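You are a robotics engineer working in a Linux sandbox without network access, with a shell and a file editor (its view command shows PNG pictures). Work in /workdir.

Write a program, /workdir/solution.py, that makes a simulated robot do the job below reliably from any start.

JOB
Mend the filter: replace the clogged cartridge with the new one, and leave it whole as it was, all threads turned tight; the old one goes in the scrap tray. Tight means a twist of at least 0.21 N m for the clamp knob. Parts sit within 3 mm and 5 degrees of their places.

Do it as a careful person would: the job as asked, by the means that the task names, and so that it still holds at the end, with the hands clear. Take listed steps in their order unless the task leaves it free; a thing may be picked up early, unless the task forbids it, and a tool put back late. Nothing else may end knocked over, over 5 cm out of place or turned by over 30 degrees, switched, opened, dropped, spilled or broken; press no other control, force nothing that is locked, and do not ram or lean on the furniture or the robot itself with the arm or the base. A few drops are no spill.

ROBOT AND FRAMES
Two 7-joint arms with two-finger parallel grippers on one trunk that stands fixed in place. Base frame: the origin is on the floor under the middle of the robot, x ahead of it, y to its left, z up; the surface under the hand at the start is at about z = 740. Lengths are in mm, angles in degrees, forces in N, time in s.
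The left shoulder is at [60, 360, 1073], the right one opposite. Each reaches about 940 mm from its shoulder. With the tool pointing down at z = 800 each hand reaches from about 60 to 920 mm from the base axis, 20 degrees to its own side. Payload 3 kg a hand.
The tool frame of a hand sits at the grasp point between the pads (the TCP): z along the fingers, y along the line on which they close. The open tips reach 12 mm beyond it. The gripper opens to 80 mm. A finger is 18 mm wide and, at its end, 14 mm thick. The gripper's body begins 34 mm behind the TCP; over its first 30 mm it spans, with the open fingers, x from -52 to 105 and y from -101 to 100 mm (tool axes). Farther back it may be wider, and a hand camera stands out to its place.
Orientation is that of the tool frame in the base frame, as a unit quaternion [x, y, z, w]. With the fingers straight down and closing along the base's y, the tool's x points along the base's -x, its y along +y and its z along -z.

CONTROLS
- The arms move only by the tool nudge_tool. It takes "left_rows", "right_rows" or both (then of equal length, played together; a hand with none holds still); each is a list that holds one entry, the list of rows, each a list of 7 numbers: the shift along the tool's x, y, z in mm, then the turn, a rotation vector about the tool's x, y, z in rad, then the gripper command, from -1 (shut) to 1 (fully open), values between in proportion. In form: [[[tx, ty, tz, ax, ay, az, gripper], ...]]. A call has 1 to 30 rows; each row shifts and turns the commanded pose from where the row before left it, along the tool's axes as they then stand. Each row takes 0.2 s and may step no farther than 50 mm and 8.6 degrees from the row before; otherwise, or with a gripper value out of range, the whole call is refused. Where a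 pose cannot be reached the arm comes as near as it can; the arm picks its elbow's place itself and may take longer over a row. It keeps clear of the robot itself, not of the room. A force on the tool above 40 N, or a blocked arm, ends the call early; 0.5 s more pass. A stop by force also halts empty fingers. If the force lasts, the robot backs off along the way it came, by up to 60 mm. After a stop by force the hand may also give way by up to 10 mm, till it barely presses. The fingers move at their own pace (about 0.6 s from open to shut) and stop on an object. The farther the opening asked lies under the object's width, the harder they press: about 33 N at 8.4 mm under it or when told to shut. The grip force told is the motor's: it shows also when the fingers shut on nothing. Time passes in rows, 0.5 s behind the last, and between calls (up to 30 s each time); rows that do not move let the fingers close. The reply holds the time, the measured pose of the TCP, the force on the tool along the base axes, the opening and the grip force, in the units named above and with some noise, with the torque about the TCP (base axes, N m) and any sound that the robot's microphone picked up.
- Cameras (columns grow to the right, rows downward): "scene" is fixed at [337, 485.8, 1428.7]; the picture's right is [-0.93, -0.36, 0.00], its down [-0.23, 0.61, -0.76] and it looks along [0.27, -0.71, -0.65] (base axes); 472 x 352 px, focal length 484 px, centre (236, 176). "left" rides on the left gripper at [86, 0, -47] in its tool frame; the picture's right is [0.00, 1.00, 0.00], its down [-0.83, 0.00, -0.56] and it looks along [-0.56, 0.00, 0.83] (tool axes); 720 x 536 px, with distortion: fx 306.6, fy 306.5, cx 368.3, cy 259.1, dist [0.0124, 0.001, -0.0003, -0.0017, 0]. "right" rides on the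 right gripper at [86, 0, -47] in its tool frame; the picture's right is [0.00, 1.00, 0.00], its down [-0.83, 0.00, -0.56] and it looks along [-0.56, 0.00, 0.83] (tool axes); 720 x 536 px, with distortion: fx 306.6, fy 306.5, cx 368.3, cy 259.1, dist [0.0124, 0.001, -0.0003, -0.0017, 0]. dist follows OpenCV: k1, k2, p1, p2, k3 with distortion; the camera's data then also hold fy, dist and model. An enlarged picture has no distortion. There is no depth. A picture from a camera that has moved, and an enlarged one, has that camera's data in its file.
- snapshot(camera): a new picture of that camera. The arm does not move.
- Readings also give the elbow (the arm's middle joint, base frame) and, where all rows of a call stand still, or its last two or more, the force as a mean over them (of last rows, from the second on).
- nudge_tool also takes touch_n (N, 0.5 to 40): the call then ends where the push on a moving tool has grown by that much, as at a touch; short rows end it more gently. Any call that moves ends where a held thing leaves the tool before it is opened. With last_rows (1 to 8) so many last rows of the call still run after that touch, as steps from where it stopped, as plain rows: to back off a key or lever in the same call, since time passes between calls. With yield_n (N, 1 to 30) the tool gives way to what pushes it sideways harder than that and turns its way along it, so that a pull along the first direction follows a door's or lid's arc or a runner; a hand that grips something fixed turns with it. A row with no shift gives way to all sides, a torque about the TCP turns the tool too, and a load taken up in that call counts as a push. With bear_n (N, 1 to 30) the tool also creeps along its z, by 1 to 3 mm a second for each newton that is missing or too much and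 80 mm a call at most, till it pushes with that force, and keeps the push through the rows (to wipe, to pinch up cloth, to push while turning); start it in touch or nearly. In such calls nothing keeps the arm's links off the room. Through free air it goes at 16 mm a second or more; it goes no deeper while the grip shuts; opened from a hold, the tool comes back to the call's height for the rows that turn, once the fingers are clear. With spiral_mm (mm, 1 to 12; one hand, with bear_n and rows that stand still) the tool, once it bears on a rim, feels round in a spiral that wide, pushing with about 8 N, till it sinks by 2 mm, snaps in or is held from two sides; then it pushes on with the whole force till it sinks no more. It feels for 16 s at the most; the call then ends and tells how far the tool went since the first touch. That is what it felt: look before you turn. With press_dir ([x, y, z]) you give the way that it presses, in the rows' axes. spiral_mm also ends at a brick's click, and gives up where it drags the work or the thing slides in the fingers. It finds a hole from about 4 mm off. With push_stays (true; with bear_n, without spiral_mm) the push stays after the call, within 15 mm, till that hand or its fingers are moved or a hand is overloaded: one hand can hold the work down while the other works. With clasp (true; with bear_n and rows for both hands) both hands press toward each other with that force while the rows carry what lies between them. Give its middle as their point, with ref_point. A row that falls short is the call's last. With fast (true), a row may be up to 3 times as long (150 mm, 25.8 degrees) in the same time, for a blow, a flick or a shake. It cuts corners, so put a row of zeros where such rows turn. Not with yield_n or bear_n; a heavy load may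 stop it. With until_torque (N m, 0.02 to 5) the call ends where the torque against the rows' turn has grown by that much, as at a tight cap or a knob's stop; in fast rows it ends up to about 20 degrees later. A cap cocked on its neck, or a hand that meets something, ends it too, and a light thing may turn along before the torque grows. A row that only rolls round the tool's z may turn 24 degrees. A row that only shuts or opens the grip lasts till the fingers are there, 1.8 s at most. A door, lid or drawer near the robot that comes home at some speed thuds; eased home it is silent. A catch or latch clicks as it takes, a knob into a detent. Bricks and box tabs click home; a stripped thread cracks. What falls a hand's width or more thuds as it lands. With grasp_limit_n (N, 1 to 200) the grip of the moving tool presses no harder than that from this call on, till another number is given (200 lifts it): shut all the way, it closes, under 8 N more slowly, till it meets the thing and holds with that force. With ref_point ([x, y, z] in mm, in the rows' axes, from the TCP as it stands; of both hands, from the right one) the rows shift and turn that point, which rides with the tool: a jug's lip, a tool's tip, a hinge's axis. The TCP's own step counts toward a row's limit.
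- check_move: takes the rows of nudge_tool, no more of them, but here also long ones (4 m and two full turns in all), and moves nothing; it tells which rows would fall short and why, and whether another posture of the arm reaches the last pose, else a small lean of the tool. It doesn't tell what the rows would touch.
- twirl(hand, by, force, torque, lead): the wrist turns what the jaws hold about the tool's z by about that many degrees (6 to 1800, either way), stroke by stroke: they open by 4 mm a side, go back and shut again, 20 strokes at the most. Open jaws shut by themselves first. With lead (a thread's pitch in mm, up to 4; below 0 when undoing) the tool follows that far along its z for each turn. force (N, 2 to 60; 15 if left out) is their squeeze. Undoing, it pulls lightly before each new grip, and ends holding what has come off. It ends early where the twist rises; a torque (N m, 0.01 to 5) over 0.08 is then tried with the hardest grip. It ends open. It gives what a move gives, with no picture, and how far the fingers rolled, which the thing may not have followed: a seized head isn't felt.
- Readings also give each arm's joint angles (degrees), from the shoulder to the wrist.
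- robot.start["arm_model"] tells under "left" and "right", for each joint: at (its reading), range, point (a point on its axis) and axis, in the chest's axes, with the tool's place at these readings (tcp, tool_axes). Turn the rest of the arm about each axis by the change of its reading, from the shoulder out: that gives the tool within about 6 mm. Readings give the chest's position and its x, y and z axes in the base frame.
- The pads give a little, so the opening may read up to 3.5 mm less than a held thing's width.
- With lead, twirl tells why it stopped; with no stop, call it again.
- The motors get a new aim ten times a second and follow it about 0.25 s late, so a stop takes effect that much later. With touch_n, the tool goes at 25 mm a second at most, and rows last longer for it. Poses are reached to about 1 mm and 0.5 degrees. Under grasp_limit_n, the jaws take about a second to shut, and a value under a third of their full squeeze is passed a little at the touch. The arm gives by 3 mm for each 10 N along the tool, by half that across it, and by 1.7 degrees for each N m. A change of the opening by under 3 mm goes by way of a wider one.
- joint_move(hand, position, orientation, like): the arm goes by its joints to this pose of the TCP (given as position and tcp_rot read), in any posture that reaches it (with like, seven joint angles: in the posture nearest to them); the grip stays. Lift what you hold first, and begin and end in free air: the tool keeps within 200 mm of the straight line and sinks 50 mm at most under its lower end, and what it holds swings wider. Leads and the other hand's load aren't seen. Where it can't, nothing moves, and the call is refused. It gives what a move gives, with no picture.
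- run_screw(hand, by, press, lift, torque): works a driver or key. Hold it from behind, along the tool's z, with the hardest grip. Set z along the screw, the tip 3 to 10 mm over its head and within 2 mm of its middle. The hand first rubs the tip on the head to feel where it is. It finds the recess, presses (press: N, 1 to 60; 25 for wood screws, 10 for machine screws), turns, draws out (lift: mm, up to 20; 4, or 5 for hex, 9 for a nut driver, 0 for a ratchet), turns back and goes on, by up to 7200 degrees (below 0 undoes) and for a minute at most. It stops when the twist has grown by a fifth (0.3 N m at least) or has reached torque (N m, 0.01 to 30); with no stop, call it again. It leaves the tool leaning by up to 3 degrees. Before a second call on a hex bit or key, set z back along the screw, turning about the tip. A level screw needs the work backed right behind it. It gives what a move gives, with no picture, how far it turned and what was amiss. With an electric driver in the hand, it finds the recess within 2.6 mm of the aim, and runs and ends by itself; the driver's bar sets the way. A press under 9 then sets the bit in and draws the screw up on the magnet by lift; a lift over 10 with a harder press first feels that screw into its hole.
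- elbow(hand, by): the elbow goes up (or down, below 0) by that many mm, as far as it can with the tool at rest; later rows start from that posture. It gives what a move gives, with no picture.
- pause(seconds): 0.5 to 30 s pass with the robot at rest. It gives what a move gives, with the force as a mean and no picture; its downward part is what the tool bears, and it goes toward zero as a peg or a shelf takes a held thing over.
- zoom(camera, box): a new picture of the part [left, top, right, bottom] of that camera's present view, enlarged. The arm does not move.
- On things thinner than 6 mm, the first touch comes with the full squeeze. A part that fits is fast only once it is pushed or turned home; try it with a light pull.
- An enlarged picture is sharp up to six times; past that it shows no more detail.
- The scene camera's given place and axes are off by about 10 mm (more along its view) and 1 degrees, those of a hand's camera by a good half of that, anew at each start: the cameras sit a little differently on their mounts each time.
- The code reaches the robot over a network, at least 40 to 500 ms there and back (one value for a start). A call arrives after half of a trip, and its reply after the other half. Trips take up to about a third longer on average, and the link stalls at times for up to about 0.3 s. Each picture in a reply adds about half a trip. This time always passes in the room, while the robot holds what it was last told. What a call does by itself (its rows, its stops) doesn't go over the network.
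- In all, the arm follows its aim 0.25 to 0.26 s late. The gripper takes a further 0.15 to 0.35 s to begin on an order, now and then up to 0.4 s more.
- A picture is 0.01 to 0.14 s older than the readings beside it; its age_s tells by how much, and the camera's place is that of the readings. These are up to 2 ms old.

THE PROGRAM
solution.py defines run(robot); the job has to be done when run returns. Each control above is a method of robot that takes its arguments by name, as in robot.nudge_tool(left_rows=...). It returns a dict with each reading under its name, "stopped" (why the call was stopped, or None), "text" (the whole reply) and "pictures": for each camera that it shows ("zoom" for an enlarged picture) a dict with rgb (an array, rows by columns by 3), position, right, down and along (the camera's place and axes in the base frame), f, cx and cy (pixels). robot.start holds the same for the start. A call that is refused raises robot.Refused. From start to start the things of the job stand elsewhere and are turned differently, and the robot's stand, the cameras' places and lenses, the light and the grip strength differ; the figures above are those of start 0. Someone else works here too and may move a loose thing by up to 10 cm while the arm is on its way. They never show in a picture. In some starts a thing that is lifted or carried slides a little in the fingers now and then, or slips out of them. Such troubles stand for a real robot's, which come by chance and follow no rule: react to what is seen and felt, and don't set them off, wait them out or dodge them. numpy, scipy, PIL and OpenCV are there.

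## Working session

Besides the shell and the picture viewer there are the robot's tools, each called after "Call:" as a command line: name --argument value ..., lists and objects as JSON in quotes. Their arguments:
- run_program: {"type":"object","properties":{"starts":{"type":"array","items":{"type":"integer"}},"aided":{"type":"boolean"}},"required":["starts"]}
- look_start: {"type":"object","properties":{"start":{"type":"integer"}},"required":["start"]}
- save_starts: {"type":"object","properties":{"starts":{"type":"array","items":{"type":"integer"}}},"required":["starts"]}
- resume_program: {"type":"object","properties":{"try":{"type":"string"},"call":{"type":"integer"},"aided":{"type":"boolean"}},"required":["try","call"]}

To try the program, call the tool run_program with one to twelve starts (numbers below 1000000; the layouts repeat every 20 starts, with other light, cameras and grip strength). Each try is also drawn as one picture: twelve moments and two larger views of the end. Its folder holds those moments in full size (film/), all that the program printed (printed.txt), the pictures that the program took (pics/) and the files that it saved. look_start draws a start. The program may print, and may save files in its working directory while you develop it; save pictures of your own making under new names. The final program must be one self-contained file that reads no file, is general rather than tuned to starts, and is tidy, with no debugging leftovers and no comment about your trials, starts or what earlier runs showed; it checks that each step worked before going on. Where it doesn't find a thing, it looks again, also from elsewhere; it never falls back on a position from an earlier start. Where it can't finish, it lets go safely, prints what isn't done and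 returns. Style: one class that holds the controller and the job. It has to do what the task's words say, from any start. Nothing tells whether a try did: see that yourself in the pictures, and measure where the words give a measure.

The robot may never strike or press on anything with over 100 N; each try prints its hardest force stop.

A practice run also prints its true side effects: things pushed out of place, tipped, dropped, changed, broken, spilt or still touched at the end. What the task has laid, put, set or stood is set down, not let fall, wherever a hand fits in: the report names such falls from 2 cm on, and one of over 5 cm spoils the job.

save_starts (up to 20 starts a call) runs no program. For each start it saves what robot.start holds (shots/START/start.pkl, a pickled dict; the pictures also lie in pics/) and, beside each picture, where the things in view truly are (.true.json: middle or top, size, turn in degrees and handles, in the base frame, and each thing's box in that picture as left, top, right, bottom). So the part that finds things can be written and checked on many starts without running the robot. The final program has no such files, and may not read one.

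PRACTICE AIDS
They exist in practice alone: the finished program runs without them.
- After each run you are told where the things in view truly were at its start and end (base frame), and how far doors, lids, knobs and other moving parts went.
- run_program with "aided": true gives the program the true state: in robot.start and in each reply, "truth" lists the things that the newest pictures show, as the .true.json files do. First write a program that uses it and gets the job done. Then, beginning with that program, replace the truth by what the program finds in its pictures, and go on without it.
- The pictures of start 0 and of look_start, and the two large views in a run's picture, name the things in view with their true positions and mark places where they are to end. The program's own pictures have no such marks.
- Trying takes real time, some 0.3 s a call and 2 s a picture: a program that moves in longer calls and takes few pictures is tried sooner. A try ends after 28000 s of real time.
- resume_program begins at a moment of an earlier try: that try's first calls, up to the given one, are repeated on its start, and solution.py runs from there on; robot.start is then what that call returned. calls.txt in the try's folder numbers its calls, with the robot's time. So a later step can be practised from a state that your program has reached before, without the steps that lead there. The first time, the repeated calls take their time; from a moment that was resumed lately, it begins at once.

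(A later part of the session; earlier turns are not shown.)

View /workdir/dev/m.png

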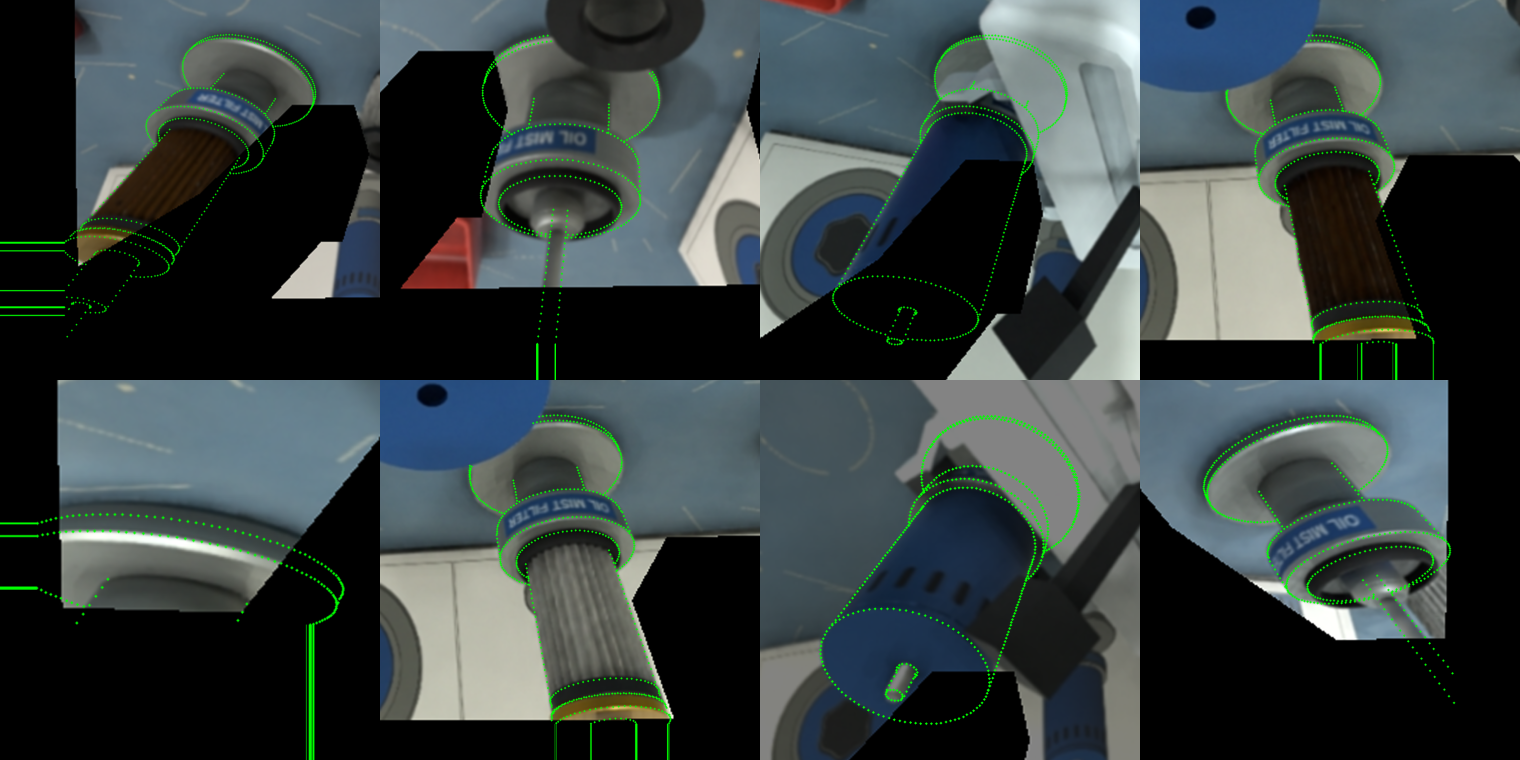

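```bash
cd /workdir/dev && wc -l final.py && sed -n 1,470p final.py
```

```text
1071 final.py
"""Mend the oil mist filter: swap its clogged cartridge for the new one.

Knob, hood, plate and cartridge come off the filter's rod one by one and go back in the
opposite order. The filter stands loose, so one hand holds it while the other turns the knob.
Parts are found by their colours and measured by fitting their outlines to the pictures of
the hand cameras. Lengths are in mm, angles in degrees, forces in N, torques in N m.
"""

import itertools

import cv2
import numpy as np
from scipy import ndimage
from scipy.optimize import least_squares
from scipy.spatial.transform import Rotation

SIDE = {"left": 1, "right": -1}
UP = np.array([0.0, 0.0, 1.0])
TABLE = 740.0
REACH = 775.0                   # from the shoulder, with the fingers straight down
CLEAR = TABLE + 185.0           # fingertips and loads pass over the filter at this height
HIGH = TABLE + 295.0            # and over everything else at this one
PITCH, STROKE = 1.0, 240.0      # of the rod's thread, and of the wrist
TIGHT = 0.36
TRAY_HALF, TRAY_FLOOR, TRAY_RIM = 60.0, 4.0, 28.0

# Every part is round about its own z, which starts at its foot.
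#   solids: (radius, from, to)         rims: sharp edges (radius, height[, depth of six lobes])
#   seat: its foot's height on the filter, entry: the height from which it is a close fit
#   grip: the TCP's height over its foot, width: what the jaws read on it
CARTRIDGE = dict(solids=[(20.6, 0, 60)], rims=[(20.8, 0), (20.8, 55.6), (20.9, 60), (12, 60)],
                 seat=55, entry=70, grip=67, width=40.5)
PARTS = {
    "base": dict(solids=[(44.5, 0, 5), (19, 5, 39), (33, 39, 54), (25, 54, 56), (3, 56, 154)],
                 rims=[(44.6, 1), (44.6, 4.8), (32.7, 39), (33, 54), (25.2, 56), (2.8, 154)],
                 seat=0, width=65, colours=["grey"]),
    "old": dict(CARTRIDGE, colours=["brown", "grey"]),
    "new": dict(CARTRIDGE, colours=["grey"]),
    "plate": dict(solids=[(21.4, 0, 3.7), (9, 3.7, 22)],
                  rims=[(21.3, 0), (21.4, 3.7), (9, 4), (9, 22), (3.5, 22)],
                  seat=115, entry=159, grip=20, width=17.5, colours=["brass"]),
    "hood": dict(solids=[(29, 0, 88)], rims=[(29, 0), (29, 88), (3.6, 88)],
                 seat=55, entry=75, grip=73, width=57, colours=["blue"]),
    "knob": dict(solids=[(9, 0, 15), (15.2, 15, 27.5)],
                 rims=[(8.8, 0), (16.4, 15.5, 1), (16.5, 26.2, 1), (14.6, 28, 1)],
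                 seat=143, entry=159, grip=24, width=32.5, colours=["black"]),
}
THREAD = 6.0                    # the loose knob rests this far over its seat

# Bounds on the logarithms of brightness, blue over red and green over both, less the bench's.
COLOURS = {
    "bench": ((-0.8, -0.14, -0.06), (0.45, 0.16, 0.06)),
    "grey": ((-9, -0.5, -0.09), (9, -0.1, 0.06)),
    "black": ((-9, -0.5, -0.09), (-0.15, -0.06, 0.06)),
    "blue": ((-9, 0.2, -0.15), (9, 9, 0.15)),
    "brass": ((-9, -9, 0.08), (9, -0.5, 9)),
    "brown": ((-9, -9, -0.4), (-0.3, -0.4, 0.1)),
    "red": ((-1.0, -9, -9), (9, -0.45, -0.14)),
}

# Poses (x, y, z, yaw, tilt) of the left hand; those of the right are their mirror images.
REST = (420, 400, 1150, 0, 0)
LOOKOUTS = [(480, 170, 1120, 0, 0), (560, 60, 1070, 55, 0), (500, 130, 1090, -5, -25),
            (560, 230, 1080, -80, 15), (620, 120, 1060, -140, 0)]
HOLD_TILT = -82.0

CELL = 5.0
GRID = np.stack(np.meshgrid(np.arange(200, 1000, CELL), np.arange(-700, 700, CELL), [0.0],
                            indexing="ij"), axis=-1)[:, :, 0]


class FilterMender:
    """A step that goes wrong raises RuntimeError; the hands then let go and it is tried anew."""

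    def __init__(self, robot):
        self.robot = robot
        self.state = robot.start
        self.aim = {hand: self.pose(hand) for hand in SIDE}
        self.opening = {hand: 80.0 for hand in SIDE}
        self.mounting = {hand: np.zeros(6) for hand in SIDE}
        self.bench_tone = {hand: np.zeros(3) for hand in SIDE}
        self.bench = self.room = None   # maps: distance to the bench's edge, to foreign things
        self.tray = None                # its middle and axes
        self.things = {}                # name: foot and axes
        self.stack = []                 # the parts on the filter, from below
        self.hand = "left"              # the hand at work
        self.held = None                # name, foot and axes in the tool's frame
        self.helper = None              # the hand at the base and its way back
        self.tried_holds = []

    # ------------------------------------------------------------------ geometry

    @staticmethod
    def unit(vectors):
        return vectors / (np.linalg.norm(vectors, axis=-1, keepdims=True) + 1e-12)

    @staticmethod
    def level(bearing):
        """Level unit vectors at these bearings."""
        angle = np.radians(bearing)
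        return np.stack([np.cos(angle), np.sin(angle), np.zeros_like(angle)], axis=-1)

    @staticmethod
    def turn(vector):
        return Rotation.from_rotvec(vector, degrees=True).as_matrix()

    @staticmethod
    def frame(yaw, tilt=0.0):
        """Tool axes: the fingers lean by tilt toward the bearing yaw, away from the camera."""
        return Rotation.from_euler("ZY", [yaw, 180 - tilt], degrees=True).as_matrix()

    @staticmethod
    def angles(axes):
        return np.degrees([np.arctan2(-axes[0, 1], axes[1, 1]),
                           np.arctan2(-axes[2, 0], -axes[2, 2])])

    @staticmethod
    def azimuth(hand, point):
        return np.degrees(np.arctan2(point[1] - SIDE[hand] * 360, point[0] - 60))

    @staticmethod
    def reaches(hand, point):
        return np.hypot(point[0] - 60, point[1] - SIDE[hand] * 360) < REACH

    @staticmethod
    def other(hand):
        return "right" if hand == "left" else "left"

    def middle_yaw(self, hand, point, tilt=0.0):
        """The yaw at which the wrist is in the middle of its range."""
        return self.azimuth(hand, point) + SIDE[hand] * (120 if tilt < -60 else -45)

    # ------------------------------------------------------------------ arms

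    def call(self, name, **arguments):
        try:
            reply = getattr(self.robot, name)(**arguments)
        except self.robot.Refused as refusal:
            raise RuntimeError(f"{name} was refused: {refusal}") from refusal
        if "left_position" in reply:
            self.state = reply
        return reply

    def read(self, hand, name):
        return np.array(self.state[f"{hand}_{name}"], float)

    def pose(self, hand):
        axes = Rotation.from_quat(self.read(hand, "tcp_rot")).as_matrix()
        return self.read(hand, "position"), axes

    def play(self, hand, rows, **options):
        """Run rows of shift, turn and opening. Tell whether a touch or a twist ended them."""
        for first in range(0, len(rows), 30):
            batch = np.array(rows[first:first + 30], float)
            self.opening[hand] = batch[-1, 6]
            batch[:, 6] = np.clip(batch[:, 6] / 40 - 1, -1, 1)
            reply = self.call("nudge_tool", **{hand + "_rows": [batch.tolist()]}, **options)
            point, axes = self.aim[hand]
            for row in batch:
                point, axes = point + axes @ row[:3], axes @ self.turn(np.degrees(row[3:6]))
            self.aim[hand] = point, axes
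            stopped, short = reply["stopped"], "out of reach" in reply["text"]
            if stopped or short or "bear_n" in options:
                self.aim[hand] = self.pose(hand)
            if short:
                raise RuntimeError(f"the {hand} hand can't reach")
            if stopped and "asked" not in stopped:
                raise RuntimeError(f"the {hand} hand was stopped: {stopped}")
            if stopped:
                return True
        return False

    def waypoints(self, hand, start, end, step, turn):
        """Poses (x, y, z, yaw, tilt) from start to end that keep the wrist within its range."""
        ends = np.array([start, end], float)
        for pose in ends:
            middle = self.middle_yaw(hand, pose, pose[4])
            pose[3] = middle + (pose[3] - middle + 180) % 360 - 180
        way = ends[1] - ends[0]
        count = max(np.linalg.norm(way[:3]) / step, np.linalg.norm(way[3:]) / turn)
        return np.linspace(*ends, int(count) + 2)[1:]

    def rows(self, hand, poses):
        (point, axes), rows = self.aim[hand], []
        for pose in poses:
            turned = self.frame(*pose[3:])
            rows.append(np.r_[axes.T @ (pose[:3] - point),
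                              Rotation.from_matrix(axes.T @ turned).as_rotvec(),
                              self.opening[hand]])
            point, axes = pose[:3], turned
        return rows

    def aimed(self, hand):
        return np.r_[self.aim[hand][0], self.angles(self.aim[hand][1])]

    def move(self, hand, pose, step=40.0, **options):
        """Go straight to a point or a pose. Tell whether a touch ended the move."""
        if np.linalg.norm(self.aim[hand][0] - self.pose(hand)[0]) > 7:
            self.aim[hand] = self.pose(hand)
        start = self.aimed(hand)
        poses = self.waypoints(hand, start, np.r_[pose, start[len(pose):]], step, 7.5)
        return self.play(hand, self.rows(hand, [*poses, poses[-1], poses[-1]]), **options)

    def feel(self, hand, pose, step=5.0):
        """Move slowly where nothing ought to be in the way."""
        if self.move(hand, pose, step, touch_n=4):
            raise RuntimeError(f"something is in the {hand} hand's way")

    def over(self, hand, height):
        return np.r_[self.aim[hand][0][:2], height]

    def settle(self, hand, point, tolerance=0.35):
        """Correct the aim till the tool truly stands over the point."""
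        for _ in range(5):
            error = point - self.pose(hand)[0]
            if np.hypot(*error[:2]) < tolerance:
                break
            self.move(hand, self.aim[hand][0] + error * [0.8, 0.8, 0.5], step=3)

    def jaws(self, hand, opening):
        self.play(hand, [np.r_[np.zeros(6), min(opening, 80)]])

    def grip(self, hand, name):
        self.jaws(hand, 0)
        if abs(self.read(hand, "width") - PARTS[name]["width"]) > 4:
            raise RuntimeError(f"the {hand} hand missed the {name}")

    def roll(self, angle, step, opening=0.0, lead=0.0):
        """Rows that turn the tool about its z, clockwise as seen from behind."""
        count = int(np.ceil(abs(angle) / step))
        return [[0, 0, lead * angle / 360 / count, 0, 0, np.radians(angle / count), opening]] * count

    def go_high(self, hand, pose):
        """Go to one of the poses over the whole bench."""
        pose = np.array(pose) * [1, SIDE[hand], 1, SIDE[hand], 1]
        if self.aim[hand][0][2] < HIGH:
            self.move(hand, self.over(hand, HIGH + 25))
        if np.abs(self.aimed(hand) - pose).max() > 5:
            self.move(hand, pose)

    def work_with(self, hand):
        self.go_high(self.other(hand), REST)
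        self.hand = hand

    def travel(self, point, yaw):
        """Rise, and cross to above the point at the lowest height that clears everything."""
        hand, step = self.hand, 20 if self.held else 40
        start, body = self.aimed(hand), self.body(self.read(hand, "width"))
        lowest = CLEAR + max(12, self.held[1][2] if self.held else 0)
        for height in np.arange(max(lowest, start[2]), 1250, 20):
            way = self.waypoints(hand, [*start[:2], height, *start[3:]],
                                 [*point[:2], height, yaw, 0], 30, 20)
            if all(self.clearance(body, pose) > 8 for pose in way[:-1]):
                break
        if height > start[2] + 1:
            self.move(hand, self.over(hand, height), step)
        self.move(hand, [*point[:2], height, yaw, 0], step)
        if height > lowest + 1:
            self.move(hand, self.over(hand, lowest), step)

    # ------------------------------------------------------------------ pictures

    def snap(self, hand):
        picture = self.call("snapshot", camera=hand)["pictures"][hand]
        axes = np.c_[picture["right"], picture["down"], picture["along"]]
        # OpenCV puts the middles of pixels on whole numbers.
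        lens = np.array([[picture["f"], 0, picture["cx"] - 0.5],
                         [0, picture.get("fy", picture["f"]), picture["cy"] - 0.5], [0, 0, 1]])
        return dict(hand=hand, tool=self.pose(hand), width=self.read(hand, "width"),
                    eye=np.array(picture["position"], float),
                    axes=Rotation.from_matrix(axes).as_matrix(), lens=lens,
                    dist=np.array(picture.get("dist", np.zeros(5)), float),
                    rgb=np.array(picture["rgb"], np.uint8))

    def develop(self, shot):
        """A view from the camera's true place: no distortion, and the gripper blanked out."""
        mounting, lens, rgb = self.mounting[shot["hand"]], shot["lens"], shot["rgb"]
        view = dict(hand=shot["hand"], lens=lens, eye=shot["eye"] + shot["axes"] @ mounting[:3],
                    axes=shot["axes"] @ self.turn(mounting[3:]))
        pieces = [[(x, y, -33) for x in (-22, 22) for y in (-101, 101)]]
        for side, corners in itertools.product((-1, 1), (
                [(0, 13), (16, 13), (0, -11), (24, -11)],
                [(5, -11), (24, -11), (18, -34), (46, -34)])):
            pieces.append([(x, side * (shot["width"] / 2 + out), z)
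                           for x in (-10.5, 10.5) for out, z in corners])
        gripper = np.zeros(rgb.shape[:2], np.uint8)
        for piece in pieces:
            pixels = self.project(view, shot["tool"][0] + piece @ shot["tool"][1].T)
            cv2.fillConvexPoly(gripper, cv2.convexHull(pixels.astype(np.int32)), 1)
        red, green, blue = cv2.split(np.log(np.float32(cv2.medianBlur(rgb, 5)) + 8))
        images = dict(rgb=cv2.GaussianBlur(np.float32(rgb), (0, 0), 0.7),
                      tone=cv2.merge([(red + green + blue) / 3, blue - red,
                                      green - (red + blue) / 2]))
        maps = cv2.initUndistortRectifyMap(lens, shot["dist"], None, lens, rgb.shape[1::-1],
                                           cv2.CV_32FC1)
        for key, image in images.items():
            view[key] = cv2.remap(image, *maps, cv2.INTER_LINEAR, borderValue=(np.nan,) * 3)
            view[key][gripper > 0] = np.nan
        return view

    def look(self, hand):
        """Take a view; what the hand holds is measured in it."""
        view = self.develop(self.snap(hand))
        if self.held and hand == self.hand:
            self.measure_load(view)
        return view

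    @staticmethod
    def project(view, points):
        seen = (points - view["eye"]) @ view["axes"]
        flat = seen[..., :2] / np.maximum(seen[..., 2:], 1e-3)
        return flat * view["lens"].diagonal()[:2] + view["lens"][:2, 2]

    @staticmethod
    def sample(image, pixels):
        """The image's values at these places; NaN outside it."""
        flat = np.clip(pixels.reshape(-1, 2), -9, 9999).astype(np.float32)
        block = np.pad(flat, ((0, 1000 - len(flat) % 1000), (0, 0))).reshape(-1, 1000, 2)
        values = cv2.remap(image, block, None, cv2.INTER_LINEAR, borderValue=(np.nan,) * 3)
        return values.reshape(-1, 3)[:len(flat)].reshape(*pixels.shape[:-1], 3)

    def votes(self, views, points, colours):
        """For each point: in how many views it has one of the colours, and in how many it shows."""
        hits, shown = np.zeros((2, *points.shape[:-1]))
        for view in views:
            tone = self.sample(view["tone"], self.project(view, points))
            tone -= self.bench_tone[view["hand"]]
            hits += np.any([((tone > COLOURS[colour][0]) & (tone < COLOURS[colour][1])).all(-1)
                            for colour in colours], axis=0)
            shown += np.isfinite(tone[..., 0])
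        return hits, shown

    def calibrate(self, shots):
        """Find how the cameras truly sit: rays to the same feature have to meet."""
        sift = cv2.SIFT_create(2500, contrastThreshold=0.015, enable_precise_upscale=True)
        features = {}
        for index, shot in enumerate(shots):
            keys, marks = sift.detectAndCompute(cv2.cvtColor(shot["rgb"], cv2.COLOR_RGB2GRAY), None)
            if len(keys) > 10:
                pixels = np.array([[key.pt] for key in keys])
                flat = cv2.undistortPoints(pixels, shot["lens"], shot["dist"])[:, 0]
                features[index] = (self.unit(np.c_[flat, np.ones(len(flat))]),
                                   np.sqrt(marks / marks.sum(1, keepdims=True)))
        pairs, rays = [], []
        for i, j in itertools.combinations(features, 2):
            likeness = features[i][1] @ features[j][1].T
            match = likeness.argmax(1)
            second, best = np.partition(likeness, -2, axis=1)[:, -2:].T
            sure = (likeness.argmax(0)[match] == np.arange(len(match))) & (1 - best < 0.7 * (1 - second))
            pairs += [(i, j)] * sure.sum()
            rays += list(np.stack([features[i][0][sure], features[j][0][match[sure]]], axis=1))
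        if len(pairs) < 200:
            raise RuntimeError("the pictures show too little to calibrate the cameras")
        pairs, rays = np.array(pairs), np.array(rays)
        camera = [list(SIDE).index(shot["hand"]) for shot in shots]
        eyes, axes = (np.array([shot[key] for shot in shots]) for key in ("eye", "axes"))

        def misses(mountings):
            """By how many pixels the rays miss each other, and whether at a likely distance."""
            each = mountings.reshape(2, 6)[camera]
            eye = eyes + np.einsum("nij,nj->ni", axes, each[:, :3])
            a, b = np.einsum("nkij,nkj->kni", (axes @ self.turn(each[:, 3:]))[pairs], rays)
            line, normal = eye[pairs[:, 1]] - eye[pairs[:, 0]], np.cross(a, b)
            across = np.array([np.cross(line, a), np.cross(line, b)])
            depth = (across * normal).sum(2) / ((normal ** 2).sum(1) + 1e-12)
            miss = (line * normal).sum(1) / np.sqrt((across ** 2).sum((0, 2)) + 1e-12)
            return miss * shots[0]["lens"][0, 0], ((depth > 120) & (depth < 1200)).all(0)

        mountings = np.zeros(12)
        for gate in (12, 4, 1.5, 1):
            miss, likely = misses(mountings)
            used = likely & (np.abs(miss) < gate)
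            if used.sum() < 150:
                raise RuntimeError("the pictures don't agree")
            mountings = least_squares(lambda x, used=used: misses(x)[0][used], mountings,
                                      loss="cauchy", f_scale=gate / 4).x
        self.mounting = dict(zip(SIDE, mountings.reshape(2, 6)))

    # ------------------------------------------------------------------ outlines

    def outline(self, name, foot, axes, eye):
        """Points along a part's rims and flanks as seen from the eye, with their tangents."""
        x, y, _ = (eye - foot) @ axes
        points, tangents = [], []
        for radius, height, *lobes in PARTS[name]["rims"]:
            bearings = np.linspace(0, 360, max(16, int(radius * np.pi)), endpoint=False)
            radii = radius + sum(lobes) * np.cos(np.radians(6 * bearings))
            rim = radii[:, None] * self.level(bearings) + height * UP
            points.append(rim)
            tangents.append(self.unit(np.roll(rim, -1, 0) - np.roll(rim, 1, 0)))
        for radius, low, high in PARTS[name]["solids"][:1 if name == "knob" else None]:
            if np.hypot(x, y) > radius:
                heights = np.arange(low + 1, high, 2)[:, None]
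                for side in (-1, 1):
                    bearing = np.arctan2(y, x) + side * np.arccos(radius / np.hypot(x, y))
                    points.append(radius * self.level(np.degrees(bearing)) + heights * UP)
                    tangents.append(np.tile(UP, (len(heights), 1)))
        return foot + np.vstack(points) @ axes.T, np.vstack(tangents) @ axes.T

    @staticmethod
    def hidden(points, eye, things):
        behind = np.zeros(len(points), bool)
        for name, (foot, axes) in things.items():
            start, ray = (points - foot) @ axes, (eye - points) @ axes + 1e-9
            nearest = -(start * ray)[:, :2].sum(1) / (ray[:, :2] ** 2).sum(1)
            for radius, low, high in PARTS[name]["solids"]:
                faces = (np.array([[low + 0.3], [high - 0.3]]) - start[:, 2]) / ray[:, 2]
                enter, leave = np.sort(np.clip(faces, 0, 1), axis=0)
                passing = start + np.clip(nearest, enter, leave)[:, None] * ray
                behind |= (leave > enter) & (np.hypot(*passing[:, :2].T) < radius - 0.3)
        return behind

    def edges(self, view, group, moves, pivot, reach):
        """Across each visible outline point: the pixels that each move shifts it by, and the
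        picture's contrast at each pixel within reach."""
        points, tangents = map(np.vstack, zip(*[self.outline(name, *pose, view["eye"])
                                                for name, pose in group.items()]))
        pixels = self.project(view, points)
        shown = np.isfinite(self.sample(view["rgb"], pixels)[:, 0])
        shown &= ~self.hidden(points, view["eye"], {**self.things, **group})
        points, tangents, pixels = points[shown], tangents[shown], pixels[shown]
        along = self.unit(self.project(view, points + 0.1 * tangents) - pixels)
        across = along[:, ::-1] * [1, -1]
        shifts = moves[:, None, :3] + np.cross(np.radians(moves[:, None, 3:]), points - pivot)
        slopes = ((self.project(view, points + shifts / 100) - pixels) * across).sum(2).T * 100
        lines = pixels[:, None] + np.arange(-reach - 1, reach + 2)[:, None] * across[:, None]
        lines = np.mean([self.sample(view["rgb"], lines + k * along[:, None])
                         for k in range(-2, 3)], axis=0)
        light = np.nansum(lines, axis=(1, 2)) / (np.isfinite(lines).sum((1, 2)) + 1) + 10
        contrast = np.linalg.norm(lines[:, 2:] - lines[:, :-2], axis=2) / light[:, None]
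        return slopes, np.nan_to_num(contrast)

    @staticmethod
    def moves(shift=(0, 0, 0), turn=(0, 0, 0), axes=np.eye(3)):
        """The ways in which a fit may shift and turn a thing, each as far as it may go."""
        both = np.diag([*shift, *turn]) @ np.kron(np.eye(2), axes.T)
        return both[both.any(axis=1)]

    def fit(self, views, group, moves):
        """Move a group of parts till their outlines lie on edges: first the best of a grid of
        moves, then least squares. Give the group and the share of its outline that is borne out."""
        foot, axes = next(iter(group.values()))
        pivot, amounts = foot + 20 * axes[:, 2], np.zeros(len(moves))

        def moved():
            shift, turn = (amounts @ moves)[:3], self.turn((amounts @ moves)[3:])
            return {name: (pivot + shift + turn @ (foot - pivot), turn @ axes)
                    for name, (foot, axes) in group.items()}

        def measure(reach):
            slopes, contrast = map(np.vstack, zip(*[
                self.edges(view, moved(), moves, pivot + (amounts @ moves)[:3], reach)
                for view in views]))
            peaks = contrast == ndimage.maximum_filter1d(contrast, 3, axis=1)
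            return slopes, contrast, peaks * contrast / (contrast + 0.12)

        count = {1: 41, 2: 31, 3: 15}.get(len(moves), 7)
        grid = np.array(list(itertools.product(np.linspace(-1, 1, count), repeat=len(moves))))
        slopes = measure(1)[0]
        for span in (1.0, 0.3):
            if len(slopes) < 30:
                return group, 0.0
            size = span * np.percentile(np.linalg.norm(slopes, axis=1), 80)
            reach, slack = int(min(1.3 * size + 4, 120)), max(1.5, 2 * size / count)
            slopes, _, peaks = measure(reach)
            near = np.arange(-int(slack), int(slack) + 1)[None] / slack
            field = np.maximum(ndimage.grey_dilation(peaks, structure=-0.7 * near ** 2), 0)
            field = np.pad(field - field.mean(1, keepdims=True), ((0, 0), (1, 1)))
            some = np.arange(0, len(slopes), len(slopes) // 700 + 1)
            offsets = np.rint(span * grid @ slopes[some].T).astype(int)
```

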